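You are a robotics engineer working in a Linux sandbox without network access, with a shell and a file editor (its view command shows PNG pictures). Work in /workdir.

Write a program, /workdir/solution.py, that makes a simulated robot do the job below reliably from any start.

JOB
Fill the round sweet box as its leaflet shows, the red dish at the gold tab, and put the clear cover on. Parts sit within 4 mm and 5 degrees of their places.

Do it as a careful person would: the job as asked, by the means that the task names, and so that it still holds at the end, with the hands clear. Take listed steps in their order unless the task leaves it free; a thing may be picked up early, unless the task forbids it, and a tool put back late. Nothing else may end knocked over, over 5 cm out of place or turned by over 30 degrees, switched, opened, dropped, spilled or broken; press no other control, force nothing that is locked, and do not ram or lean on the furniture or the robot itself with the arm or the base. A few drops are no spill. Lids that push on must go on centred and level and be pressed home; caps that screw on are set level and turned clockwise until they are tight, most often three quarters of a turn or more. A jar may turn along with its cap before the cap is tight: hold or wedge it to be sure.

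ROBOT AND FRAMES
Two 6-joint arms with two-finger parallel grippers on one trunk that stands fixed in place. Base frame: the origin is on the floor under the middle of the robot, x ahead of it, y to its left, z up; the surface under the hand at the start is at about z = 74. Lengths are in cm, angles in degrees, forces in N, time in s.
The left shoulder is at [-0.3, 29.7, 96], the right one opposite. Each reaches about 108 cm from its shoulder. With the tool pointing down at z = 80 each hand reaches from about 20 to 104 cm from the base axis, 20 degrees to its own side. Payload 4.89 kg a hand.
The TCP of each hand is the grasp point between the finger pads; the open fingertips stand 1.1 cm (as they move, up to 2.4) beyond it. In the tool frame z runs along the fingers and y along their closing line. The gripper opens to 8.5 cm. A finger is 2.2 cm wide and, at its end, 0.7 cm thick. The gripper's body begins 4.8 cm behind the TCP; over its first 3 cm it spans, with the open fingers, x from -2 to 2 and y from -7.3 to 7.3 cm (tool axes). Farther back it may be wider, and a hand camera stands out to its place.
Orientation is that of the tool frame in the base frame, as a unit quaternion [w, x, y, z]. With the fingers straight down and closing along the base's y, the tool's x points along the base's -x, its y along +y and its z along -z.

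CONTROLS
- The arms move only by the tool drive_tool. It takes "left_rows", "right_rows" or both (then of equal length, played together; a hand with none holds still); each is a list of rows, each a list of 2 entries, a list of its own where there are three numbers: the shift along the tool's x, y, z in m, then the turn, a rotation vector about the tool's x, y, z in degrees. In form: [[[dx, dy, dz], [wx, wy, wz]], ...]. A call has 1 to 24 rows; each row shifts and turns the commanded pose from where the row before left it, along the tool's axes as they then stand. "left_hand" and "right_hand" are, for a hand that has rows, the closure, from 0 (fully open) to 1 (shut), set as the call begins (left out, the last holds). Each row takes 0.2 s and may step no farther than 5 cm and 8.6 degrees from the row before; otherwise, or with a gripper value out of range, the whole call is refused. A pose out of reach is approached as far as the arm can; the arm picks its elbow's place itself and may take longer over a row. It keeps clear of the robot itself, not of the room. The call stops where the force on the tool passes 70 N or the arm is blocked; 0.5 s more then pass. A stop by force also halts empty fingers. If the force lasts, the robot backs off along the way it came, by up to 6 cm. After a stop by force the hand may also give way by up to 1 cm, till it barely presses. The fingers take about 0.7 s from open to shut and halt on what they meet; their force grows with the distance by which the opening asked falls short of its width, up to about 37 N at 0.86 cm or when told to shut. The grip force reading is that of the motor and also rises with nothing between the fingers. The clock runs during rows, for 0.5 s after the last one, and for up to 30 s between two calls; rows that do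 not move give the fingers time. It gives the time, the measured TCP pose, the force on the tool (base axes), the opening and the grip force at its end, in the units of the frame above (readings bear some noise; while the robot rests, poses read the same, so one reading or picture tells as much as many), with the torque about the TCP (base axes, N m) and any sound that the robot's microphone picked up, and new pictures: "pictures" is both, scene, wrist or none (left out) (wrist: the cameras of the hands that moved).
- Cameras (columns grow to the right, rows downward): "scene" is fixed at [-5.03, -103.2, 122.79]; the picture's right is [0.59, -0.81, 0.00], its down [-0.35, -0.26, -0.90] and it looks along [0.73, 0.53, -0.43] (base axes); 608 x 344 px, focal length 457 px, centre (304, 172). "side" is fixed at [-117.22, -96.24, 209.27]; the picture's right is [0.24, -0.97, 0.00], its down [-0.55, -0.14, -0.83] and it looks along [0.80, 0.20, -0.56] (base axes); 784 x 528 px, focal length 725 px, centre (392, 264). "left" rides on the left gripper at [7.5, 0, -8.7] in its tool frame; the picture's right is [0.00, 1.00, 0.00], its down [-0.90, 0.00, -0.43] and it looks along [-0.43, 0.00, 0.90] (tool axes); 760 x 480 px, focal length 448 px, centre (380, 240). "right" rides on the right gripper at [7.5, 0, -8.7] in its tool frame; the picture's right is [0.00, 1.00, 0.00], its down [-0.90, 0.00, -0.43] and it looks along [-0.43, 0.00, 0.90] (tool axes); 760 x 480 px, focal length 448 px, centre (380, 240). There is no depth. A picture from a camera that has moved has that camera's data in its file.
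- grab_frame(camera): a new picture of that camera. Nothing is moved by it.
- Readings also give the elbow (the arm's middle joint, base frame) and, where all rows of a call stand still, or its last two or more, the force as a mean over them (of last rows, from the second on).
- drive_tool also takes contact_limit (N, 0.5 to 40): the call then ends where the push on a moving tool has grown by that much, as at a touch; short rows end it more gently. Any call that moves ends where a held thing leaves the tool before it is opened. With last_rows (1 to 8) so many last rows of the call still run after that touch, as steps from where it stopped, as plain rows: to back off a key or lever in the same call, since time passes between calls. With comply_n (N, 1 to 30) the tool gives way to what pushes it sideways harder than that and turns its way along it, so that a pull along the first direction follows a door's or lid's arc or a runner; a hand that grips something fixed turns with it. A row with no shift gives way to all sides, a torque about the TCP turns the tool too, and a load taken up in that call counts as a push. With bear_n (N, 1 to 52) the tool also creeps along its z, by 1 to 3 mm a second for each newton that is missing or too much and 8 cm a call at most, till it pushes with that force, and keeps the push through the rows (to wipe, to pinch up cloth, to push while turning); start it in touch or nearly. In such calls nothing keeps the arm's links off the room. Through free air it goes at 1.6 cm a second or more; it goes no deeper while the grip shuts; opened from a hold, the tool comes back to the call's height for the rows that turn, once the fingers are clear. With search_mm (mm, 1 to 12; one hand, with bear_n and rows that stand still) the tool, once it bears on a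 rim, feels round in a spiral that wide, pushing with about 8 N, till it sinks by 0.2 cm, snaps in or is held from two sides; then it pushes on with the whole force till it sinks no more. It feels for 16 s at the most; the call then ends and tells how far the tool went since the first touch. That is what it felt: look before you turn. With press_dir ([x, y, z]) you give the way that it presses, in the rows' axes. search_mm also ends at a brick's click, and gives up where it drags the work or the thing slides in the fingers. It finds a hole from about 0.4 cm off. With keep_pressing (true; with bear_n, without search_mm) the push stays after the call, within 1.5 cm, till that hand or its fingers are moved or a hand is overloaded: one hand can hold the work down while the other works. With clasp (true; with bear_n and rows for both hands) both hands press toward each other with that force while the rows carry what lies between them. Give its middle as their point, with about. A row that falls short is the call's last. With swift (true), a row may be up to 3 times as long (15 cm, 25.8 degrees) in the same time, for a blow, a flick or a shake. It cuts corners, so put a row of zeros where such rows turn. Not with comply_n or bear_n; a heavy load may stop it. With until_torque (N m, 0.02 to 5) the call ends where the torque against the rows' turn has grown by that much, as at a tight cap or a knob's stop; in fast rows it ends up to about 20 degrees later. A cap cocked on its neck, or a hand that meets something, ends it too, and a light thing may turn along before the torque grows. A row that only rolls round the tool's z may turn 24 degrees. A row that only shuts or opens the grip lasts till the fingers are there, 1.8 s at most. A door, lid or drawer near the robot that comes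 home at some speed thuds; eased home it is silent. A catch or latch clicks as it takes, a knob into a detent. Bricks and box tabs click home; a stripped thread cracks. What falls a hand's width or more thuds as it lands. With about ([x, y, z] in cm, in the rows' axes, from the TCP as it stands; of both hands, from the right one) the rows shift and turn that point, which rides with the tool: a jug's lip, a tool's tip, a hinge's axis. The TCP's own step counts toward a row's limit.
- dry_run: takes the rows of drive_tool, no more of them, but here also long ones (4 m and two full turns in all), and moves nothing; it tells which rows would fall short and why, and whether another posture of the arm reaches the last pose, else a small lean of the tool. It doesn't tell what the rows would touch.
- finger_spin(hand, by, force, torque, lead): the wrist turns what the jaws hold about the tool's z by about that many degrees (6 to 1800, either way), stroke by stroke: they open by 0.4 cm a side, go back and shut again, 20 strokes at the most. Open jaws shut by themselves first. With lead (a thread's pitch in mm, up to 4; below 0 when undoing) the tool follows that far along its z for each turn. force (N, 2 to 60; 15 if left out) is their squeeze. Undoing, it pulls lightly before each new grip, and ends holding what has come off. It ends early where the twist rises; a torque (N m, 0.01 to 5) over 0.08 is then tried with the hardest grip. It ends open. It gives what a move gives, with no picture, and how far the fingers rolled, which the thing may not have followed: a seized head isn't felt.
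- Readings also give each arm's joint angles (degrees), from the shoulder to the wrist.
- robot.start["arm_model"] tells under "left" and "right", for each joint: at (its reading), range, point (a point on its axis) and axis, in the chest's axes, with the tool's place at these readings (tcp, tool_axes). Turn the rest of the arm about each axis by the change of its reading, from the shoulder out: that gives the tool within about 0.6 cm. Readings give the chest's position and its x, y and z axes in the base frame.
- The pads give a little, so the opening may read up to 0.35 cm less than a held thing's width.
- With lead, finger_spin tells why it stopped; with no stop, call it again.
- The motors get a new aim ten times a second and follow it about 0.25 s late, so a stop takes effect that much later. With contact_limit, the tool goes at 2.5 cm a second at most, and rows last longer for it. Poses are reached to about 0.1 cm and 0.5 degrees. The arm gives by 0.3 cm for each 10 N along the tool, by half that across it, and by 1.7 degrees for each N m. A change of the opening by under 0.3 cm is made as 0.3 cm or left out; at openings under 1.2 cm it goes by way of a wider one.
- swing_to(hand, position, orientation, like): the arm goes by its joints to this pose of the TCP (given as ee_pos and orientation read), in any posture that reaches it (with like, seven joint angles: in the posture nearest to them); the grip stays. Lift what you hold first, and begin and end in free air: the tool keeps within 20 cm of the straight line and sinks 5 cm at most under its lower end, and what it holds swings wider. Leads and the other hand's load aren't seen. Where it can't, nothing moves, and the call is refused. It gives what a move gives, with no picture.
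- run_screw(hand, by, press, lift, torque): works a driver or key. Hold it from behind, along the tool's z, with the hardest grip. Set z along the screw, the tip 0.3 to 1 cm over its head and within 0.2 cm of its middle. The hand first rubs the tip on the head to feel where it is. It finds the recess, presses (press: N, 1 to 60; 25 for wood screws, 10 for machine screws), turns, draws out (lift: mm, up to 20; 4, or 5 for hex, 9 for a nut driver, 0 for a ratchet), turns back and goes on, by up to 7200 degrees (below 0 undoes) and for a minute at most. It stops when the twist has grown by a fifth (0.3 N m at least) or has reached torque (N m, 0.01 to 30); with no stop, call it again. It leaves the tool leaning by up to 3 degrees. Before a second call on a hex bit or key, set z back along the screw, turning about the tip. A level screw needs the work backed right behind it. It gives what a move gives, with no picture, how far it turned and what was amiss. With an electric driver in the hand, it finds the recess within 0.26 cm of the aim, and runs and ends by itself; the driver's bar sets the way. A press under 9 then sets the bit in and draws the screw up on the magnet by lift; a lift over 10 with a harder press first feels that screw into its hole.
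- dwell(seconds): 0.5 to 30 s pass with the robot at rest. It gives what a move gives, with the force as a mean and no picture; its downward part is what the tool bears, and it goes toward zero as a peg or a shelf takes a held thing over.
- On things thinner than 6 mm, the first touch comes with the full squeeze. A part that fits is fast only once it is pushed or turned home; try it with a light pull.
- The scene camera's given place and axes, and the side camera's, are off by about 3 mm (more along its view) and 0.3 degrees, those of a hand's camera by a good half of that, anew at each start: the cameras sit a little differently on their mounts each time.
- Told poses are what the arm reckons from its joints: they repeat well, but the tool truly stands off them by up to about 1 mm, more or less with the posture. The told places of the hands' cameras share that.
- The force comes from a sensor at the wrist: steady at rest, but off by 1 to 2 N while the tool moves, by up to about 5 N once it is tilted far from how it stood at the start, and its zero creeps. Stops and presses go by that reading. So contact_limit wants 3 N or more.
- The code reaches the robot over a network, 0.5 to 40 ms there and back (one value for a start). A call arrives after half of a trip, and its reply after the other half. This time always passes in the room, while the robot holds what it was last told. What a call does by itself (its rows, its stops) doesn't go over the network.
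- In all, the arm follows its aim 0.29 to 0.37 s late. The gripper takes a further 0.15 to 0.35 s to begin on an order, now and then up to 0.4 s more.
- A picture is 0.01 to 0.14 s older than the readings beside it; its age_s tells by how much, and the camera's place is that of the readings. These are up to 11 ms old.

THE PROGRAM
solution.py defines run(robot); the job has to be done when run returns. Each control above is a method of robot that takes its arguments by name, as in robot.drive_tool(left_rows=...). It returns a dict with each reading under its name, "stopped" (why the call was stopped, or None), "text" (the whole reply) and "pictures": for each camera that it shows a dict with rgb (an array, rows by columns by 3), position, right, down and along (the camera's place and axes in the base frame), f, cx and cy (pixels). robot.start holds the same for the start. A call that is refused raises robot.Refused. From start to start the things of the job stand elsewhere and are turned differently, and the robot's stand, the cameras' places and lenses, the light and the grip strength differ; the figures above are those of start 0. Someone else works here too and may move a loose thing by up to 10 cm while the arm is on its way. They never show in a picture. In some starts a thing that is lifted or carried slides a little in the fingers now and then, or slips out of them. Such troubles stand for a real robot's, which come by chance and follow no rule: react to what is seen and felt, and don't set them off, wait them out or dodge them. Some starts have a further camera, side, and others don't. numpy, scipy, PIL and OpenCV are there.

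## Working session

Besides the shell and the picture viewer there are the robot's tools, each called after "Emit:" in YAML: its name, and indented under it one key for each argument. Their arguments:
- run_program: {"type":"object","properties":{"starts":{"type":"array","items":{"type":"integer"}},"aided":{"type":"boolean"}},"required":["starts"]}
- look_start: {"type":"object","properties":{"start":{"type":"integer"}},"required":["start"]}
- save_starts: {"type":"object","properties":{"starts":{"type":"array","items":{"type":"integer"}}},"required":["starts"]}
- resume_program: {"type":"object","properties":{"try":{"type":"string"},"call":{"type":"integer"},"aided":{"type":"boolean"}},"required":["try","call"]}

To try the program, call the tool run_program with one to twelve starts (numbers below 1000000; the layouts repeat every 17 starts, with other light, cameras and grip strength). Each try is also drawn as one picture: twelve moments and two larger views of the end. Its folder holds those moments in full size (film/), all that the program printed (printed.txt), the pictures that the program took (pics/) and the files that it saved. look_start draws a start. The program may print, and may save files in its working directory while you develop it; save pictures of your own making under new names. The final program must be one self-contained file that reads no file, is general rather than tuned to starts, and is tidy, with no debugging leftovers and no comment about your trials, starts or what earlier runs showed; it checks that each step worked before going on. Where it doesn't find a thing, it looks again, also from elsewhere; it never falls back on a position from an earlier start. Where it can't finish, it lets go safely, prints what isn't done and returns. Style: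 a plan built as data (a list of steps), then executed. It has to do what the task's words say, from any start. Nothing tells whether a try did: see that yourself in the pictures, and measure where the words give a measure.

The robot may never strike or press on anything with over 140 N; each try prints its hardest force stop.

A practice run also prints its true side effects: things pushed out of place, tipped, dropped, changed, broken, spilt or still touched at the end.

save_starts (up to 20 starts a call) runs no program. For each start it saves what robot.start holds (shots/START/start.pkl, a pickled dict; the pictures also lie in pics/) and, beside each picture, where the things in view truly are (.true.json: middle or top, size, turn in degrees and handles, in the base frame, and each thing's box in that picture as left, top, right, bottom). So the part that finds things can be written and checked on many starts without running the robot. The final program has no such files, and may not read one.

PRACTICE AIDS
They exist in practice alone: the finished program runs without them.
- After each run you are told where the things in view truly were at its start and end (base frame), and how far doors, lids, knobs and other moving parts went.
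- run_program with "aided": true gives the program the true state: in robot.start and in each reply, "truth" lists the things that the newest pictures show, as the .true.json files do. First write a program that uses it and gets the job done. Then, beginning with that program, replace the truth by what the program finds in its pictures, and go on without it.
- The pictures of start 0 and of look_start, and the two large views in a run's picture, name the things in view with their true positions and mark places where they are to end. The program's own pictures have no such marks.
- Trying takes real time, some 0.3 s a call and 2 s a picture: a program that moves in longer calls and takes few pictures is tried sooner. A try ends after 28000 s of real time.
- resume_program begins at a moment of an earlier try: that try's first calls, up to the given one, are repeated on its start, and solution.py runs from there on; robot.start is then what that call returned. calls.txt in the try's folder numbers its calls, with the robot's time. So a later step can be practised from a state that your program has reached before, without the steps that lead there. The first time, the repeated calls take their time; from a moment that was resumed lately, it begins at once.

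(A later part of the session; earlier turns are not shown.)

```bash
cd /workdir && sed -n 420,900p solution.py
```

```text
    def edges(self, pose, reach):
        """Looks across each visible outline point for the edge: (points, pixels, normals, strong)."""
        view, found = self.view, []
        offsets = np.arange(-reach - 4, reach + 4.01, 0.5)
        for marks in self.marks:
            if marks.kind == "tint":
                continue
            pixels, shown = self.shown(carried(pose, marks.points), marks.glossy)
            use = self.facing(marks, pose) & shown
            if not use.any():
                continue
            points, normals, pixels = marks.points[use], marks.normals[use], pixels[use]
            along = view.project(carried(pose, points + 0.1 * (UP if marks.wall else np.cross(UP, normals)))) - pixels
            along /= np.linalg.norm(along, axis=1, keepdims=True) + 1e-9
            across = along[:, ::-1] * (1, -1)
            scale = ((view.project(carried(pose, points + 0.1 * normals)) - pixels) * across).sum(1) * 10
            across *= np.sign(scale)[:, None]
            line = pixels[:, None] + offsets[:, None] * across[:, None]
            profile = sum(sample(view.colour, line + k * along[:, None]) for k in (-2, 0, 2)) / 3
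            level = profile.mean((1, 2)) + 25
            if marks.kind == "line":
                beside = (np.abs(scale) * marks.width)[:, None, None] * across[:, None]
                middle, left, right = (goldness(sample(view.colour, line + k * beside)) for k in (0, -1, 1))
                response = (2 * goldness(profile) + middle) / 3 - (left + right) / 2
                blur = max(1.0, float(np.median(np.abs(scale))) * marks.width * 0.6)
                response = cv2.GaussianBlur(response.astype(np.float32), (0, 0), blur, sigmaY=0.01)
            else:
                change = np.zeros_like(profile)
                change[:, 2:-2] = profile[:, 4:] - profile[:, :-4]
                response = np.linalg.norm(change, axis=-1)
                if marks.kind == "lip":
                    brightest = profile.max(-1)
                    response[:, 2:-2] *= brightest[:, 4:] > brightest[:, :-4]
            crest = (response >= np.roll(response, 1, 1)) & (response >= np.roll(response, -1, 1))
            worth = response * crest * np.exp(-0.5 * (offsets / reach) ** 2) * (np.abs(offsets) <= reach)
            peak, rows = worth.argmax(1).clip(1, len(offsets) - 2), np.arange(len(points))
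            before, at, after = (response[rows, peak + k] for k in (-1, 0, 1))
            exact = offsets[peak] + np.clip(0.25 * (after - before) / (2 * at - before - after + 1e-6), -0.3, 0.3)
            strong = (worth.max(1) > 0) & (at > 0.07 * level)
            found.append((points, pixels + exact[:, None] * across, across, strong))
        if not found:
            return np.zeros((0, 3)), np.zeros((0, 2)), np.zeros((0, 2)), np.zeros(0, bool)
        return tuple(np.concatenate(column) for column in zip(*found))


@dataclass
class Fit:
    pose: np.ndarray
    score: float
    agreement: float     # the share of the visible outline that lies on an edge
    count: int           # the number of points that do


def total_score(sights, poses):
    return sum(sight.score(poses) for sight in sights) / len(sights)


def climb(sights, seeds, spread, axes=None, pivot=0.0, rounds=5, count=90):
    """Searches round each seed for a better score, in given axes or its own; gives the poses, best first."""
    random = np.random.default_rng(0)
    poses = np.array(seeds)
    spread = np.array(spread, float)
    for _ in range(rounds):
        steps = random.normal(size=(len(poses), count, 6)) * spread
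        steps[:, 0] = 0
        trials = moved(poses[:, None], steps, poses[:, None] @ frame(UP * pivot) if axes is None else axes)
        scores = total_score(sights, trials.reshape(-1, 4, 4)).reshape(len(poses), count)
        poses = trials[np.arange(len(poses)), scores.argmax(1)]
        spread = spread * 0.55
    return poses[np.argsort(-scores.max(1))]


def robust_solve(residuals, start, sigma, rounds=4):
    """Gauss-Newton with outliers damped, drawn toward zero; entries with sigma 0 stay."""
    x, free = np.array(start, float), np.flatnonzero(sigma)
    for _ in range(rounds):
        error = residuals(x)
        slopes = np.stack([(residuals(x + 0.01 * np.eye(len(x))[k]) - error) / 0.01 for k in free], 1)
        weights = 0.25 / (1 + (error / 0.8) ** 2)
        pull = 1 / np.asarray(sigma)[free] ** 2
        x[free] -= np.linalg.solve((slopes.T * weights) @ slopes + np.diag(pull),
                                   (slopes.T * weights) @ error + pull * x[free])
    return x


def misfit(view, edges, pose, camera=None):
    """By how many pixels a body's outline misses the edges that were found for it."""
    points, pixels, across, strong = edges
    return ((view.project(carried(pose, points), camera) - pixels) * across).sum(1)[strong]


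def refine(sights, pose, sigma, axes=None, start=None):
    """Moves a pose until the outline lies on the edges; sigma tells how freely, along each axis."""
    axes = pose if axes is None else axes
    step = np.zeros(6) if start is None else step_between(axes, start @ np.linalg.inv(pose) @ axes)
    for reach in (5, 3, 2, 2):
        found = [(sight.view, sight.edges(moved(pose, step, axes), reach)) for sight in sights]

        def residuals(x):
            return np.concatenate([misfit(view, edges, moved(pose, x, axes)) for view, edges in found])

        step = robust_solve(residuals, step, sigma)
    count = int((np.abs(residuals(step)) < 1.2).sum())
    visible = sum(len(edges[0]) for _, edges in found)
    pose = moved(pose, step, axes)
    return Fit(pose, float(total_score(sights, pose[None])[0]), count / max(visible, 1), count)


def calibrate(sights, pose):
    """From several sights of the box: how the camera sits off its told place, and the box's pose."""
    found = []
    for sight in sights:
        rough = climb([sight], [pose] * 3, (0.25, 0.25, 0.15, 0, 0, 0.7))[0]
        found.append((sight.view, sight.edges(refine([sight], rough, (1, 1, 0.3, 0, 0, 3)).pose, 2)))

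    def residuals(x):
        return np.concatenate([misfit(view, edges, pose @ motion(x[6:]), view.told @ motion(x[:6]))
                               for view, edges in found])

    x = robust_solve(residuals, np.zeros(12), [0.2] * 6 + [1, 1, 0, 0, 0, 3], rounds=15)
    return motion(x[:6]), pose @ motion(x[6:]), float(np.median(np.abs(residuals(x))))


def likely_spots(sights, tint, rings, middle, within, heights, most=3):
    """Points near a middle, at some heights over the table, round which a colour shows in a pattern of rings."""
    widest = max(outer for _, outer, _ in rings)
    cell = 0.25 if widest > 8 else 0.4
    ticks = np.arange(-within - widest, within + widest, cell)
    size = int(widest / cell) + 1
    radii = np.hypot(*np.mgrid[-size:size + 1, -size:size + 1]) * cell
    masks = [((radii >= inner) & (radii <= outer), weight) for inner, outer, weight in rings]
    kernel = sum(mask * weight / mask.sum() for mask, weight in masks).astype(np.float32)
    z, y, x = np.meshgrid(TABLE + np.array(heights), middle[1] + ticks, middle[0] + ticks, indexing="ij")
    grid = np.stack([x, y, z], -1)
    response = np.zeros(grid.shape[:-1], np.float32)
    for sight in sights:
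        for layer, points in zip(response, grid):
            pixels, shown = sight.shown(points)
            layer += cv2.filter2D(sample(sight.view.tint(tint), pixels) * shown, -1, kernel) / len(sights)
    response[np.linalg.norm(grid[..., :2] - middle[:2], axis=-1) > within] = 0
    spots = []
    while len(spots) < most and response.max() > 0.06:
        spots.append(grid[np.unravel_index(response.argmax(), response.shape)])
        response[np.linalg.norm((grid - spots[-1])[..., :2], axis=-1) < 4] = 0
    return spots


def standing_freedom(shape, shift, turn):
    return (shift, shift, 0, 0, 0, 0 if shape.is_round else turn)


def full_freedom(shape, shift, turn):
    return (shift, shift, shift, turn, turn, 0 if shape.is_round else turn)


def distinct(poses, most):
    """The first few poses that differ from each other."""
    kept = []
    for pose in poses:
        if len(kept) < most and all(np.linalg.norm((pose - other)[:3] * (1, 1, 1, 0.3)) > 0.5 for other in kept):
            kept.append(pose)
    return kept


def merit(fit):
    return fit.score + fit.agreement / 2


def detect(sight, shape, middle, within):
    """Fits of a shape that stands on the table within some distance of a point, best first."""
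    yaws = np.zeros(6) if shape.is_round else np.arange(28) * SECTOR / 4
    height, rings = shape.pattern
    fits = []
    for spot in likely_spots([sight], shape.tint, rings, middle, within, [height]):
        seeds = [frame((*spot[:2], TABLE), yaw) for yaw in yaws]
        seeds = climb([sight.thinned()], seeds, standing_freedom(shape, 0.6, 5), rounds=3, count=160)
        seeds = climb([sight], seeds[:8], standing_freedom(shape, 0.3, 4), rounds=4, count=70)
        fits += [refine([sight], seed, standing_freedom(shape, 1, 10)) for seed in distinct(seeds, 3)]
        if max(map(merit, fits)) > 0.95:
            break
    return sorted(fits, key=merit, reverse=True)


def right_way_up(sights, pose, tint):
    """A dish's pose, or the mirrored one if the sweets show at its bottom and the plain side at its lid."""
    face = np.vstack([wedge(inset, 0)[0] for inset in (0.6, 1.0, 1.4, 1.8)])
    plane = face + UP
    vote = 0
    for sight in sights:
        eye = np.linalg.inv(pose) @ sight.view.camera[:, 3]
        for z, sign in ((DISH_HEIGHT, 1), (0, -1)):
            slant = sign * (eye[2] - z) / np.linalg.norm(eye)
            pixels, shown = sight.shown(carried(pose, face + UP * z))
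            if slant > 0.08 and shown.mean() > 0.7:
                colour = sample(sight.view.colour, pixels)[shown]
                uneven = colour - plane[shown] @ np.linalg.lstsq(plane[shown], colour, rcond=None)[0]
                grain = np.median(np.linalg.norm(uneven, axis=1)) / (colour.mean() + 25)
                off_colour = (slant > 0.2) * (1 - sample(sight.view.tint(tint), pixels)[shown].mean())
                vote += sign * slant * (max(ramp(grain, 0.07, 0.07), off_colour) - 0.5)
    return pose if vote >= 0 else pose @ motion([0, 0, DISH_HEIGHT, 180, 0, 0])


def detect_anyhow(sights, shape, middle, within):
    """Fits, from several views, of a shape that may lean, lie or rest on something, best first."""
    height, radius = shape.core
    random, count = np.random.default_rng(0), 2000
    rings = [(0, radius, 1), (2 * radius, 2.5 * radius, -1)]
    sights = [replace(sight, marks=[*shape.marks, *shape.side_marks]) for sight in sights]
    fits = []
    for spot in likely_spots(sights, shape.tint, rings, middle, within, height + np.arange(7)):
        seeing = [sight for sight in sights if sight.shown(spot[None])[1][0]] or sights
        rough = [sight.thinned() for sight in seeing]
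        for normal in shape.rests:
            lying = motion([0, 0, 0, *Rotation.align_vectors(-UP, normal)[0].as_rotvec(degrees=True)])
            places = motion(np.c_[spot + 0.8 * random.normal(size=(count, 3)), np.zeros((count, 2)),
                                  random.uniform(0, 360, count)])
            seeds = places @ motion(random.normal(size=(count, 6)) * (0, 0, 0, 12, 12, 0)) @ lying @ frame(-UP * height)
            seeds = distinct(seeds[np.argsort(-total_score(rough, seeds))[:200]], 16)
            seeds = distinct(climb(rough, seeds, full_freedom(shape, 0.6, 10), pivot=height, rounds=3, count=50), 5)
            seeds = distinct(climb(rough, seeds, full_freedom(shape, 0.4, 7), pivot=height, rounds=4), 2)
            seeds = climb(seeing, seeds, full_freedom(shape, 0.15, 2.5), pivot=height, rounds=3)
            fits += [(refine(seeing, seed, full_freedom(shape, 0.5, 5)), seeing) for seed in seeds]
        if max(merit(fit) for fit, _ in fits) > 0.85:
            break
    polished = []
    for fit, seeing in sorted(fits, key=lambda pair: -merit(pair[0]))[:3]:
        pose = fit.pose if shape.is_round else right_way_up(seeing, fit.pose, shape.tint)
        seeds = climb(seeing, [pose] * 3, full_freedom(shape, 0.25, 4), pivot=height)
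        polished += [refine(seeing, seed, full_freedom(shape, 0.5, 5)) for seed in (pose, *seeds)]
    return sorted(polished, key=merit, reverse=True)

# ---------------------------------------------------------------- the arm

DOWN = np.diag([-1.0, 1.0, -1.0, 1.0])     # the tool pointing down and closing along y
SHOULDER = np.array([6.0, -42.0, 96.0])    # on the axis of the right arm's first joint
ARM_LENGTH, WRIST_OUT, WRIST_ASIDE, HAND_LENGTH = 80.8, 10.0, 13.4, 24.2
LEFT_REST = np.array([36.0, 14.0])         # in front of the left shoulder, out of the right arm's way
CAMERA_END = np.array([10.0, 0.0, -8.7, 1.0])     # the hand's outermost point, in the tool frame
ROLL_LIMIT = 172
STILL = [[0, 0, 0], [0, 0, 0]]
STRAIGHT = np.zeros((2, 2))


class Trouble(Exception):
    """Something did not go as planned."""


def reported_pose(reply, side):
    w, x, y, z = reply[f"{side}_orientation"]
    pose = frame(reply[f"{side}_ee_pos"])
    pose[:3, :3] = Rotation.from_quat([x, y, z, w]).as_matrix()
    return pose


def row_of(step):
    return [(step[:3] / 100).tolist(), step[3:].tolist()]


def bearing(position):
    """The heading of the arm's plane while the tool is at a position."""
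    offset = position[:2] - SHOULDER[:2]
    return heading(offset) - math.degrees(math.asin(min(WRIST_ASIDE / np.linalg.norm(offset), 1)))


def posture(tool):
    """A tool pose as its position, its tilt about x and y, and the roll of the wrist."""
    axis = np.cross(-UP, tool[:3, 2])
    tilt = axis / max(np.linalg.norm(axis), 1e-9) * lean(tool @ DOWN)
    upright = motion([0, 0, 0, *-tilt]) @ tool @ DOWN
    return np.r_[tool[:3, 3], tilt[:2], wrapped(bearing(tool[:3, 3]) - heading(upright[:3, 0]))]


def tool_pose(numbers):
    return motion([*numbers[:5], 0]) @ frame(yaw=bearing(numbers[:3]) - numbers[5]) @ DOWN


def reachable(tool, rise=0.0):
    """The pose with the roll in range, leaning outward if that is needed to reach it, or this far above it."""
    numbers = posture(tool)
    numbers[5] = np.clip(numbers[5], -ROLL_LIMIT, ROLL_LIMIT)
    wrist = tool[:3, 3] - HAND_LENGTH * tool[:3, 2] + rise * UP - SHOULDER
    out = math.sqrt(max(wrist[0] ** 2 + wrist[1] ** 2 - WRIST_ASIDE ** 2, 0))
    excess = max(out - WRIST_OUT - math.sqrt(ARM_LENGTH ** 2 - wrist[2] ** 2), 0)
    axis = np.cross(-UP, direction(bearing(tool[:3, 3])))
    numbers[3:5] += axis[:2] * min(math.degrees(excess / HAND_LENGTH), 35)
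    return tool_pose(numbers)


def swerve(bend, share):
    """How far a bent way lies off the straight one; a bend is a level pull near each of its ends."""
    return 3 * share * (1 - share) * ((1 - share) * bend[..., 0, :] + share * bend[..., 1, :])


def hand_points(gap):
    """Points on the outside of the fingers, the gripper's body, the camera and the wrist, in the tool frame."""
    fingers = [(x, sign * (gap / 2 + side * (0.7 + 0.2 * up)), fingertip(gap) - up)
               for x in (-1.1, 0, 1.1) for sign in (1, -1) for side in (0, 1) for up in range(4)]
    body = [(x, y * (gap / 2 + 3), z) for x in (-2.5, 2.5) for y in (-1, -0.5, 0, 0.5, 1) for z in (-4.8, -8)]
    camera = [(x, y, z) for x in (6, 10) for y in (-3, 3) for z in (-6.5, -11)]
    return np.vstack([fingers, body, camera, drum(5, -24, -14)])


class Arm:
    """The right arm, with its gripper and its camera."""

    def __init__(self, robot):
        self.robot = robot
        self.correction = np.eye(4)
        self.read(robot.start)

    def read(self, reply):
        self.tool, self.left_tool = reported_pose(reply, "right"), reported_pose(reply, "left")
        self.gap = reply["right_finger_gap"]

    def drive(self, **order):
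        """Plays rows and tells why they were stopped, if they were."""
        try:
            reply = self.robot.drive_tool(**order)
        except self.robot.Refused as refusal:
            raise Trouble(f"a move was refused: {refusal}") from None
        self.read(reply)
        return reply["stopped"]

    def park_left_hand(self):
        rest = shifted(self.left_tool, (*(LEFT_REST - self.left_tool[:2, 3]), 0))
        self.drive(left_rows=[row_of(step_between(self.left_tool, rest) / 16)] * 16)

    def glide(self, target, pace, bend=STRAIGHT, **options):
        """Goes to a pose, easing in and out, and tells why it was stopped, if it was."""
        start = posture(self.tool)
        way = posture(target) - start

        def steps(shares):
            poses = [self.tool]
            poses += [tool_pose(start + way * share + np.r_[swerve(bend, share), 0, 0, 0, 0]) for share in shares]
            return np.array([step_between(a, b) for a, b in zip(poses, poses[1:])])

        shares = np.linspace(0, 1, 25)
        sizes = np.linalg.norm(steps(shares[1:]).reshape(-1, 2, 3), axis=-1)
        progress = np.r_[0, np.cumsum((sizes / (pace, 7.5)).max(1) + 1e-3)]     # in rows at full pace
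        calls = math.ceil(progress[-1] / 21)
        count = math.ceil(progress[-1] / calls) + 2
        speeds = np.minimum(np.minimum(np.arange(count) + 1, count - np.arange(count)), 3)
        for call in range(calls):
            stations = (call + np.cumsum(speeds) / speeds.sum()) / calls * progress[-1]
            rows = [row_of(step) for step in steps(np.interp(stations, progress, shares))]
            stopped = self.drive(right_rows=rows + [STILL], **options)
            if stopped:
                return stopped
        return None

    def move(self, target, pace=3.5, bend=STRAIGHT):
        """Goes to a pose through free air."""
        for bend in (bend, STRAIGHT, STRAIGHT):
            stopped = self.glide(target, pace, bend)
            if stopped:
                raise Trouble(stopped)
            miss = step_between(self.tool, target)
            if np.linalg.norm(miss[:3]) < 0.3 and np.linalg.norm(miss[3:]) < 1.5:
                return
        raise Trouble("a pose is out of reach")

    def rise_to(self, z, pace=2.0):
        if self.tool[2, 3] < z - 0.25:
            self.move(reachable(at_height(self.tool, z)), pace)

    def straighten(self):
        self.move(reachable(tool_pose(posture(self.tool) * (1, 1, 1, 0, 0, 1))), pace=2)

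    def feel_to(self, target, force, pace=0.25):
        """Goes slowly to a pose and tells whether a touch ended the move."""
        return bool(self.glide(target, pace, contact_limit=force))

    def rest(self):
        self.drive(right_rows=[STILL] * 4)

    def open_to(self, gap):
        if abs(gap - self.gap) > 0.25:
            self.drive(right_rows=[STILL] * 2, right_hand=float(np.clip(1 - gap / FULL_GAP, 0, 1)))

    def look(self):
        picture = self.robot.grab_frame(camera="right")["pictures"]["right"]
        return View(picture, self.tool, self.gap, self.correction)

    def look_from_afar(self):
        return View(self.robot.grab_frame(camera="scene")["pictures"]["scene"])

# ---------------------------------------------------------------- grasps and ways

CLEARANCE = 1.4      # of a carried part over what it passes
FACES = {name: [ConvexHull(solid).equations for solid in shape.solids] for name, shape in SHAPES.items()}


@dataclass
class Grip:
    """A way to hold a part: the pads close on a middle point, with the TCP some way behind that."""
    middle: tuple
    back: float
    width: float
    yaws: tuple              # of the tool on the part
    pitches: tuple = (0,)    # about the closing line
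    cost: float = 0.0
    fits_box: bool = True    # whether the part can be put in its place like this

    @property
    def opening(self):
        return max(self.width + 1.15, min(self.width + 2.6, 5.5))


ALL_ROUND, STEEP = tuple(range(0, 360, 15)), tuple(range(-135, 136, 15))
DISH_GRIPS = [Grip((0, 0, 1.9), 2.2, 5.57, (90, -90)),
              Grip((0, 0, 1.9), 2.7, 5.57, (90, -90), cost=1.5),
              Grip((0, 0, 1.9), 1.9, 5.57, (90, -90), (-30, -15, 15, 30), 2, False),
              Grip((0, 0, 1.9), 1.0, 5.57, (90, -90), STEEP, 3, False),
              *(Grip((0.46, -0.54 * sign, 1.9), back, 6.53, (sign * SECTOR / 2, sign * SECTOR / 2 + 180),
                     pitches, cost, False)
                for sign in (1, -1) for back, pitches, cost in ((2.3, (-15, 0, 15), 5), (0.8, STEEP, 6)))]
GRIPS = {colour: DISH_GRIPS for colour in RING_ORDER}
GRIPS["pot"] = [Grip((0, 0, 4.4), 1.7, 1.75, ALL_ROUND), Grip((0, 0, 1.75), 1.0, 6.35, ALL_ROUND, STEEP, 3, False)]
GRIPS["cover"] = [Grip((0, 0, 7.4), 1.65, 2.65, ALL_ROUND)]


def pitched(angle):
    return motion([0, 0, 0, 0, angle, 0])


def alike(a, b):
    return np.linalg.norm(step_between(a, b) / (1, 1, 1, 20, 20, 20)) < 1


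def lowest(name, pose):
    return min(carried(pose, solid)[:, 2].min() for solid in SHAPES[name].solids)


def room(points, things):
    """About how far points stay from the table and from things; below zero, they reach into them."""
    least = points[:, 2].min() - TABLE
    for name, pose in things.items():
        local = carried(np.linalg.inv(pose), points)
        least = min(least, *((local @ faces[:, :3].T + faces[:, 3]).max(1).min() for faces in FACES[name]))
    return least


def depth_in(area, points):
    """How far level points lie inside the convex hull of an area's corners."""
    sides = ConvexHull(area).equations
    return -(points @ sides[:, :2].T + sides[:, 2]).max(-1)


def strain(tool, gap, things, area):
    """How awkward a tool pose is, among things and over an area that is known to be free."""
    tilt = lean(tool @ DOWN)
    leaning_away = max(-tool[:3, 2] @ direction(bearing(tool[:3, 3])), 0)
    overturned = max(abs(posture(tool)[5]) + tilt / 2 - ROLL_LIMIT, 0)
    touching = max(0.25 - room(carried(tool, hand_points(gap)), things), 0)
    overhang = max(-depth_in(area, (tool @ CAMERA_END)[:2]), 0)
    return tilt / 10 + max(tilt - 45, 0) + 8 * leaning_away + 0.4 * overturned + 14 * touching + overhang / 8


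def best_grasp(name, things, area, failed):
    """The grip that suits a part as it lies, with the tool's pose in the part's frame."""
    pose, place = things[name], things["box"] @ PLACES[name]
    options = []
    for grip in GRIPS[name]:
        for yaw in grip.yaws:
            for pitch in grip.pitches:
                hand = frame(grip.middle, yaw) @ pitched(pitch) @ frame(UP * grip.back) @ DOWN
                tool = pose @ hand
                if lean(tool @ DOWN) > 55:
                    continue
                roll = posture(tool)[5]
                cost = grip.cost + abs(pitch) / 8 + 2 * (pitch < -30) + strain(tool, grip.opening, things, area)
                cost += 4 * sum(alike(tool, other) for other in failed)
                if grip.fits_box and not SHAPES[name].is_round:
                    last = posture(place @ hand)[5]
                    cost += abs(last - roll) / 300 + 8 * (abs(last) > ROLL_LIMIT - 4)
                else:
                    cost += abs(roll) / 200
                options.append((cost, grip, hand))
    if not options:
```

```bash
cd /workdir && sed -n 900,1418p solution.py
```

```text
    if not options:
        raise Trouble(f"there is no way to take the {name} part as it lies")
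    return min(options, key=lambda option: option[0])[1:]


def best_way(name, start, end, things, area):
    """The bend of a way that keeps a part over bare table where it can, and the height that its foot needs."""
    shares = np.linspace(0, 1, 41)[:, None]
    sizes = np.linspace(0, 0.8 * np.linalg.norm(end - start), 3000)
    bends = np.random.default_rng(0).normal(size=(len(sizes), 1, 2, 2)) * sizes[:, None, None, None]
    ways = start + (end - start) * shares + swerve(bends, shares)
    radius = SHAPES[name].radius
    risk = 1 + 30 * (depth_in(np.vstack([area, start, end]), ways) < -0.5)
    for other, pose in things.items():
        margin = 1.5 if other == "cover" else -1
        over = np.linalg.norm(ways - pose[:2, 3], axis=-1) < SHAPES[other].radius + radius + margin
        risk = risk + over * (2 if other == "box" else 4)
    best = (risk[:, 1:] * np.linalg.norm(np.diff(ways, axis=1), axis=-1)).sum(1).argmin()
    tops = [TABLE + DISH_HEIGHT]
    for other, pose in things.items():
        for solid in SHAPES[other].solids:
            corners = carried(pose, solid)
            if np.linalg.norm(ways[best, :, None] - corners[:, :2], axis=-1).min() < radius + 1.2:
                tops.append(corners[:, 2].max())
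    return bends[best, 0], max(tops) + CLEARANCE


def bare_spot(name, near, things, area):
    """A point of the table with room to stand a part on, within easy reach."""
    ticks = np.arange(-50, 50, 2.0)
    points = np.stack(np.meshgrid(ticks, ticks), -1).reshape(-1, 2) + near
    free = np.min([np.linalg.norm(points - pose[:2, 3], axis=1) - SHAPES[other].radius - SHAPES[name].radius
                   for other, pose in things.items()], 0)
    depth = depth_in(area, points)
    reach = np.linalg.norm(points - SHOULDER[:2], axis=1)
    worth = (np.minimum(free, 7) + np.minimum(depth, 4) + 10 * np.minimum(np.minimum(free - 1, depth), 0)
             - np.linalg.norm(points - near, axis=1) / 20 - np.maximum(np.abs(reach - 62) - 14, 0) / 4)
    return points[worth.argmax()]

# ---------------------------------------------------------------- the job

TRAVEL_HEIGHT = TABLE + 12.5      # empty fingers pass over everything here
# Views of the box, as (height over the table, roll of the wrist).
BOX_VIEWS = ((26, 0), (15, -110), (15, 0), (15, 110))
# Views of the table, as (distance beyond the box, distance to its left, roll of the wrist), and their height.
SURVEY_VIEWS = ((-15, 28, 30), (-25, 0, 30), (5, 15, -60), (5, -20, 160), (-25, -10, -60), (5, 28, 60), (-10, 0, -160))
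SURVEY_HEIGHT = 38


def offset(name, pose, goal):
    """How far a part is from a goal: sideways, upward and in angle."""
    step = step_between(goal, pose)
    angle = lean(np.linalg.inv(goal) @ pose) if SHAPES[name].is_round else np.linalg.norm(step[3:])
    return np.linalg.norm(step[:2]), step[2], angle


def convincing(fit):
    return fit.score > 0.45 and fit.agreement > 0.6 and fit.count > 25


def shows_box(fit, least_count):
    """Very many points on edges make up for some that are not, as when dishes have shifted a little."""
    return fit.count >= least_count and fit.agreement > (0.5 if fit.count > 160 else 0.65)


class Job:
    def __init__(self, robot):
        self.start = robot.start
        self.arm = Arm(robot)
        self.calibrated = False
        self.poses = {}          # where the box and each loose part were last seen
        self.seats = {}          # the pose of each finished part in the frame of the box
        self.doubtful = set()    # things that may have fallen or moved since they were seen
        self.known_table = []    # points at which something has stood
        self.failed = []         # tool poses at which a grasp did not work
        self.held = None         # the name of the part in the fingers
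        self.hold = None         # its pose in the tool frame
        self.grip = None

    # ------------------------------------------------------------ what is where

    def held_pose(self):
        return self.arm.tool @ self.hold

    def things(self, but=None, box=None):
        """The poses of all known things but one, with the box where it is or at a pose to try."""
        things = dict(self.poses) if box is None else dict(self.poses, box=box)
        things.update({name: things["box"] @ seat for name, seat in self.seats.items()})
        if self.held:
            things[self.held] = self.held_pose()
        things.pop(but, None)
        return things

    def area(self):
        """Corners of a region that is known to be table."""
        return np.vstack([self.known_table, carried(self.poses["box"], circle(7.5, 0, 12)[0])[:, :2]])

    # ------------------------------------------------------------ seeing

    def sight(self, view, name):
        return Sight(view, SHAPES[name].marks, view.screen(self.things(but=name)))

    def box_sight(self, view, pose):
        """The box together with the tops of the parts that are in it."""
        tops = [replace(marks, points=carried(seat, marks.points), normals=marks.normals @ seat[:3, :3].T,
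                        weight=marks.weight / 3)
                for name, seat in self.seats.items() for marks in SHAPES[name].top_marks]
        return Sight(view, SHAPES["box"].marks + tops, view.screen(self.things(but="box", box=pose)))

    def fit_box(self, view, pose, spread):
        for size in (spread, spread / 3):
            pose = climb([self.box_sight(view, pose)], [pose], (size, size, 0, 0, 0, 8 * size), rounds=3, count=60)[0]
        fit = refine([self.box_sight(view, pose)], pose, (1, 1, 0 if self.calibrated else 0.5, 0, 0, 5))
        return replace(fit, pose=at_height(fit.pose, TABLE))

    def turned_to_tab(self, views, pose):
        """Of the seven turns that suit the dividers, the one that suits the tab and the dishes, else the nearest."""
        def worth(turn):
            change = abs(step_between(self.poses["box"], turn)[5])
            return total_score([self.box_sight(view, turn) for view in views], turn[None])[0] - change / 1e4

        return max((pose @ frame(yaw=k * SECTOR) for k in range(7)), key=worth)

    def see_box(self, view, within=14):
        """Brings the box's pose up to date from a view, and tells whether it could."""
        fit = self.fit_box(view, self.poses["box"], 0.2)
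        if not shows_box(fit, 40):
            sight = Sight(view, SHAPES["box"].marks, view.screen({self.held: self.held_pose()} if self.held else {}))
            fits = [self.fit_box(view, self.turned_to_tab([view], rough.pose), 0.3)
                    for rough in detect(sight, SHAPES["box"], self.poses["box"][:3, 3], within)]
            fit = max(fits, key=lambda other: other.score, default=fit)
            if not shows_box(fit, 100):
                return False
        self.poses["box"] = fit.pose
        return True

    def spot(self, view, name, middle, within):
        """Looks for a thing that stands on the table, clear of the box and the cover."""
        sight = self.sight(view, name)
        large = [pose for other, pose in self.poses.items() if other != name and other in ("box", "cover")]
        for fit in detect(sight, SHAPES[name], middle, within):
            if convincing(fit) and sight.in_view(fit.pose) > 0.55 and all(apart(fit.pose, pose) > 12 for pose in large):
                return fit
        return None

    def see_held(self, view):
        """Brings the held part's pose in the fingers up to date."""
        sights = [Sight(view, SHAPES[self.held].marks, view.fingers)]
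        tool, expected = self.arm.tool, self.held_pose()
        fits = []
        for slide, swing in ((0.2, 0.7), (0.7, 6)):
            start = climb(sights, [expected] * 4, (slide, 0.05, 0.7, 0, swing, 0), axes=tool)[0]
            fits.append(refine(sights, expected, (0.5, 0.1, 1, 0.2, swing, 0.3), axes=tool, start=start))
        fit = fits[fits[1].count > 1.15 * fits[0].count]
        if fit.agreement < 0.45:
            raise Trouble(f"the {self.held} part is not in the fingers as expected")
        self.hold = np.linalg.inv(tool) @ fit.pose

    # ------------------------------------------------------------ moving the empty hand

    def travel(self, target):
        """Goes over everything on the table to a pose, or to above it if it is low."""
        self.arm.rise_to(TRAVEL_HEIGHT)
        self.arm.open_to(FULL_GAP)
        self.arm.move(reachable(at_height(target, max(target[2, 3], TRAVEL_HEIGHT))), pace=4.5)

    def look_from(self, position, height, roll, back=0.0):
        """A view from over a position, or from some way back of it on the camera's side."""
        self.arm.rise_to(TABLE + min(height, 30), pace=4)
        self.travel(tool_pose(np.r_[position[:2], TABLE + height, 0, 0, roll]) @ frame((back, 0, 0)))
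        return self.arm.look()

    def first_views(self):
        here = self.arm.tool[:3, 3]
        if "box" not in self.poses:
            yield View(self.start["pictures"]["right"], self.arm.tool, self.arm.gap)
        for roll in (0, -80, -160, 80):
            yield self.look_from(here, SURVEY_HEIGHT, roll)
        yield self.arm.look_from_afar()

    def survey_views(self):
        middle = self.poses["box"][:3, 3]
        ahead = heading(middle - SHOULDER)
        for beyond, left, roll in SURVEY_VIEWS:
            yield self.look_from(middle + beyond * direction(ahead) + left * direction(ahead + 90), SURVEY_HEIGHT, roll)

    def views_round(self, name):
        """Three views of a part, two of them slanting in from the open side of the table."""
        middle, box = self.poses[name][:3, 3], self.poses["box"][:3, 3]
        front = box - 25 * direction(heading(box - SHOULDER))
        roll = bearing(middle) - heading(middle - front)
        stations = sorted((wrapped(roll + turn), back) for turn, back in ((55, 11), (-55, 11), (180, -1)))
        return [self.look_from(middle, 17 + 1.3 * SHAPES[name].radius, *station) for station in stations]

    def views_of_box(self):
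        yield self.arm.look()
        for roll in (-115, 0, 115):
            yield self.look_from(self.poses["box"][:3, 3], 24, roll, back=3)

    # ------------------------------------------------------------ finding things

    def find_box(self):
        """Finds the box and its tab, and learns from it how the camera sits on the hand."""
        fits = (self.spot(view, "box", self.arm.tool[:3, 3], 55) for view in self.first_views())
        fit = next(filter(None, fits), None)
        if not fit:
            raise Trouble("the box is not to be seen")
        self.poses["box"] = fit.pose
        views, poses = [], []
        for height, roll in BOX_VIEWS:
            views.append(self.look_from(self.poses["box"][:3, 3], height, roll))
            if not self.see_box(views[-1]):
                raise Trouble("the box is not where it was")
            poses.append(self.poses["box"])
        if max(apart(pose, poses[-1]) for pose in poses) > 1.5:
            raise Trouble("the box has moved")
        pose = self.turned_to_tab(views, poses[-1])
        correction, self.poses["box"], error = calibrate([self.box_sight(view, pose) for view in views], pose)
        if error > 0.7:
            raise Trouble("the views of the box disagree")
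        self.arm.correction, self.calibrated = correction, True

    def find_box_again(self):
        """Looks afresh at the box and at what is in it, which a falling part may have shifted."""
        for height, roll in ((24, 0), (SURVEY_HEIGHT, 120), (SURVEY_HEIGHT, -120), (20, 60)):
            view = self.look_from(self.poses["box"][:3, 3], height, roll, back=3)
            if self.see_box(view, within=25):
                for name in list(self.seats):
                    self.seen_in_place(name, view)
                self.doubtful.discard("box")
                return
        raise Trouble("the box is not to be seen")

    def find_parts(self, *names):
        """Looks over the table, from one place after another, until these parts are found."""
        middle, views, best = self.poses["box"][:3, 3], [], {}
        for view in self.survey_views():
            views.append(view)
            for name in names:
                fit = self.spot(view, name, middle, 60)
                if fit and (name not in best or fit.score > best[name].score):
                    best[name], self.poses[name] = fit, fit.pose
            if all(name in best and best[name].score > 0.6 for name in names):
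                break
        self.known_table += [fit.pose[:2, 3] for fit in best.values()]
        self.doubtful -= set(best)
        for name in names:
            if name not in best:
                fits = detect_anyhow([self.sight(view, name) for view in views], SHAPES[name], middle, 60)
                if not fits or merit(fits[0]) < 0.55:
                    raise Trouble(f"the {name} part is not to be seen")
                self.poses[name] = fits[0].pose
                self.doubtful.add(name)

    def look_closely(self, name):
        """Looks at a standing part from over its grasp, and tells whether it is there or near."""
        for _ in range(3):
            before = self.poses[name]
            hand = best_grasp(name, self.things(), self.area(), self.failed)[1]
            self.travel(shifted(before @ hand, UP * 6))
            fit = self.spot(self.arm.look(), name, before[:3, 3], 14)
            if not fit or fit.agreement < 0.7:
                return False
            self.poses[name] = fit.pose
            if apart(before, fit.pose) < 2:
                return True
        return False

    def examine(self, name):
        """Looks from three sides for a part that may have fallen, and tells whether it was found."""
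        for _ in range(3):
            before, views = self.poses[name], self.views_round(name)
            self.see_box(min(views, key=lambda view: apart(view.camera, self.poses["box"])), within=5)
            fits = detect_anyhow([self.sight(view, name) for view in views], SHAPES[name], before[:3, 3], 20)
            if not fits or merit(fits[0]) < 0.55:
                return False
            self.poses[name] = fits[0].pose
            if apart(before, fits[0].pose) < 5 and merit(fits[0]) > 0.7 and fits[0].count > 80:
                self.doubtful.discard(name)
                return True
        return False

    def locate(self, name):
        """Finds out just how a part lies, looking farther afield only if it has to."""
        for _ in range(2):
            standing = name not in self.doubtful and lean(self.poses[name]) < 3
            if standing and self.look_closely(name) or self.examine(name):
                return
            self.find_parts(name)
        raise Trouble(f"the {name} part does not show clearly")

    # ------------------------------------------------------------ taking and carrying a part

    def pick(self, name):
        arm, shape, pose = self.arm, SHAPES[name], self.poses[name]
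        grip, hand = best_grasp(name, self.things(), self.area(), self.failed)
        grasp = reachable(pose @ hand, rise=TRAVEL_HEIGHT - (pose @ hand)[2, 3])
        near = grasp @ frame(-UP * (3 if grip.fits_box else 6))
        if apart(arm.tool, near) > 2.5 or np.linalg.norm(step_between(arm.tool, near)[3:]) > 20:
            self.travel(shifted(near, UP * 3))
        arm.open_to(grip.opening)
        arm.move(near)
        self.failed.append(grasp)
        if arm.feel_to(grasp, force=6, pace=0.3):
            raise Trouble(f"the fingers touched something on their way to the {name} part")
        view = arm.look()
        if lean(pose) < 3:
            marks, freedom = shape.marks, (0.2, 0.2, 0.05, 0, 0, 2)
        else:
            marks, freedom = [*shape.marks, *shape.side_marks], full_freedom(shape, 0.2, 2)
        fit = refine([Sight(view, marks, view.fingers)], pose, freedom)
        if merit(fit) < 0.55:
            raise Trouble(f"the {name} part is no longer between the fingers")
        arm.open_to(0)
        # The closing pads centre the part and square it; only what lies in their plane is left as it was.
        off = step_between(fit.pose @ hand, arm.tool) * (1, 0, 1, 0, 1, 0)
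        self.held, self.hold, self.grip = name, np.linalg.inv(hand @ motion(off)), grip
        self.check_grip()
        self.failed.pop()

    def is_holding(self):
        return self.held is not None and abs(self.arm.gap - self.grip.width) < 0.5

    def check_grip(self):
        if not self.is_holding():
            raise Trouble(f"the {self.held} part is not held")

    def carry_over(self, target):
        """Takes the held part, clear of everything else, to above a tool pose."""
        arm, name = self.arm, self.held
        others, end = self.things(but=name), target @ self.hold
        bend, foot = best_way(name, self.held_pose()[:2, 3], end[:2, 3], others, self.area())
        z = foot + max(tool[2, 3] - lowest(name, tool @ self.hold) for tool in (arm.tool, target))
        arm.rise_to(z, pace=1.2)
        self.check_grip()
        arm.move(reachable(at_height(target, z)), 2.5, bend)
        self.check_grip()

    def release(self, wider):
        arm, name, pose = self.arm, self.held, self.held_pose()
        arm.open_to(arm.gap + wider)
        self.held, self.poses[name] = None, pose
        arm.move(reachable(arm.tool @ frame(-UP * 6)), pace=1.2)

    def set_down(self):
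        name = self.held
        self.arm.feel_to(shifted(self.arm.tool, UP * (TABLE - 0.4 - lowest(name, self.held_pose()))), force=5)
        self.release(1.5)
        if lean(self.poses[name]) > 10 or self.poses[name][2, 3] > TABLE + 1.2:
            self.doubtful.add(name)
        else:
            self.poses[name] = levelled(self.poses[name], TABLE)

    def set_aside(self):
        """Stands the held part on a bare spot, as upright as the hand can turn it."""
        name, others = self.held, self.things(but=self.held)
        spot = bare_spot(name, self.held_pose()[:2, 3], others, self.area())
        pitch = np.clip(heading((-self.hold[2, 2], self.hold[0, 2])), -38, 48)
        tools = [frame((*spot, 0), yaw) @ pitched(pitch) @ DOWN for yaw in ALL_ROUND]
        tools = [shifted(tool, UP * (TABLE - lowest(name, tool @ self.hold))) for tool in tools]
        roll = posture(self.arm.tool)[5]
        self.carry_over(min(tools, key=lambda tool: strain(tool, self.grip.opening, others, self.area())
                            + (abs(posture(tool)[5] - roll) + abs(posture(tool)[5])) / 200))
        self.set_down()

    # ------------------------------------------------------------ putting it in

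    def seated_tool(self):
        """The tool pose that has the held part in its place; a round one keeps its turn."""
        goal = self.poses["box"] @ PLACES[self.held]
        if SHAPES[self.held].is_round:
            goal = frame(goal[:3, 3], heading(self.held_pose()[:3, 0]))
        return goal @ np.linalg.inv(self.hold)

    def held_offset(self):
        return offset(self.held, self.held_pose(), self.poses["box"] @ PLACES[self.held])

    def put_in(self):
        """Lines the held part up over its place by sight and lowers it until it is felt to sit."""
        arm = self.arm
        for _ in range(8):
            self.carry_over(self.seated_tool())
            view = arm.look()
            self.see_held(view)
            if not self.see_box(view):
                self.doubtful.add("box")
                raise Trouble("the box is not where it was")
            aside, _, angle = self.held_offset()
            if aside > 0.3 or angle > 2.5:
                continue
            seated = self.seated_tool()
            if aside > 0.06 or angle > 0.8:
                arm.move(at_height(seated, arm.tool[2, 3]))
            arm.feel_to(shifted(seated, -UP * 0.2), force=7)
            self.check_grip()
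            if self.held_offset()[1] < 0.3:
                return
        self.doubtful.add("box")
        raise Trouble(f"the {self.held} part does not go into its place")

    def accept(self, name, pose):
        """Counts a part as finished if it lies in its place, and tells whether it does."""
        seat = np.linalg.inv(self.poses["box"]) @ pose
        aside, above, angle = offset(name, seat, PLACES[name])
        if aside > 0.3 or above > 0.3 or angle > 4:
            return False
        self.seats[name] = levelled(seat, BOX_FLOOR)
        self.poses.pop(name, None)
        return True

    def seen_in_place(self, name, view):
        shape = SHAPES[name]
        sights = [Sight(view, shape.top_marks, view.screen(self.things(but=name)))]
        expected = levelled(self.things()[name], TABLE + BOX_FLOOR)
        start = climb(sights, [expected], standing_freedom(shape, 0.15, 1.5))[0]
        fit = refine(sights, start, standing_freedom(shape, 0.5, 5))
        return fit.agreement > 0.7 and fit.score > 0.3 and fit.count > 12 and self.accept(name, fit.pose)

    def confirm(self, *names):
        """Checks that parts sit in their places, from other sides if need be; any that does not is in doubt."""
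        for view in self.views_of_box():
            if self.see_box(view):
                names = [name for name in names if not self.seen_in_place(name, view)]
            if not names:
                return True
        for name in names:
            self.poses[name] = self.things()[name]
            self.seats.pop(name, None)
            self.doubtful.add(name)
        return False

    def fit_part(self, name):
        for _ in range(5):
            if "box" in self.doubtful:
                self.find_box_again()
            self.locate(name)
            if self.accept(name, self.poses[name]):
                return
            self.pick(name)
            if not self.grip.fits_box:
                self.set_aside()
                continue
            self.put_in()
            self.release(1.3 if SHAPES[name].is_round else 0.65)
            self.arm.open_to(FULL_GAP)
            if self.confirm(name):
                return
        raise Trouble(f"the {name} part does not sit right")

    def review(self, *names):
        """Checks from above that these parts are all in their places, and sees to any that is not."""
        self.travel(tool_pose(np.r_[self.poses["box"][:2, 3], TABLE + 24, 0, 0, 0]) @ frame((4, 0, 0)))
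        self.confirm(*(name for name in names if name in self.seats))
        for name in names:
            if name not in self.seats:
                self.fit_part(name)

    def make_room(self):
        self.arm.park_left_hand()

    def withdraw(self):
        self.arm.rise_to(TABLE + 30, pace=3)

    def let_go(self):
        """After trouble: sets down what the fingers still hold, and lifts them clear."""
        self.arm.rest()
        if self.is_holding():
            try:
                self.set_aside()
            except Trouble:
                self.arm.rest()
        if self.is_holding():
            self.set_down()
        if self.held:
            self.poses[self.held] = levelled(self.held_pose(), TABLE)
            self.doubtful.add(self.held)
            self.arm.open_to(min(self.arm.gap + 1, FULL_GAP))
            self.held = None
        self.arm.rise_to(TRAVEL_HEIGHT, pace=1.2)
        self.arm.straighten()


# ---------------------------------------------------------------- the plan

DISHES = ("yellow", "orange", "red", "pink", "purple", "blue", "green")     # in the leaflet's order
PLAN = [("draw the left hand back", Job.make_room, ()),
        ("find the box and its tab", Job.find_box, ()),
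        ("find the parts", Job.find_parts, (*DISHES, "pot", "cover")),
        *((f"put the {colour} dish in", Job.fit_part, (colour,)) for colour in DISHES),
        ("check the ring of dishes", Job.review, DISHES),
        ("put the pot in the middle", Job.fit_part, ("pot",)),
        ("put the cover on", Job.fit_part, ("cover",)),
        ("take the hand away", Job.withdraw, ())]
ATTEMPTS = 10
FAULTS = (Trouble, ValueError, cv2.error)     # the last two come from fits to a picture that shows too little


def attempt(job, title, action, arguments):
    """Tries one step of the plan until it has worked, and tells whether it has."""
    for _ in range(ATTEMPTS):
        try:
            action(job, *arguments)
            return True
        except FAULTS as trouble:
            print(f"{title}: {trouble}")
        try:
            job.let_go()
        except FAULTS as trouble:
            print(f"letting go: {trouble}")
    return False


def run(robot):
    job = Job(robot)
    for index, step in enumerate(PLAN):
        if not attempt(job, *step):
            print("Not done: " + "; ".join(title for title, _, _ in PLAN[index:]))
            return
    print("The box is filled and covered.")
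```

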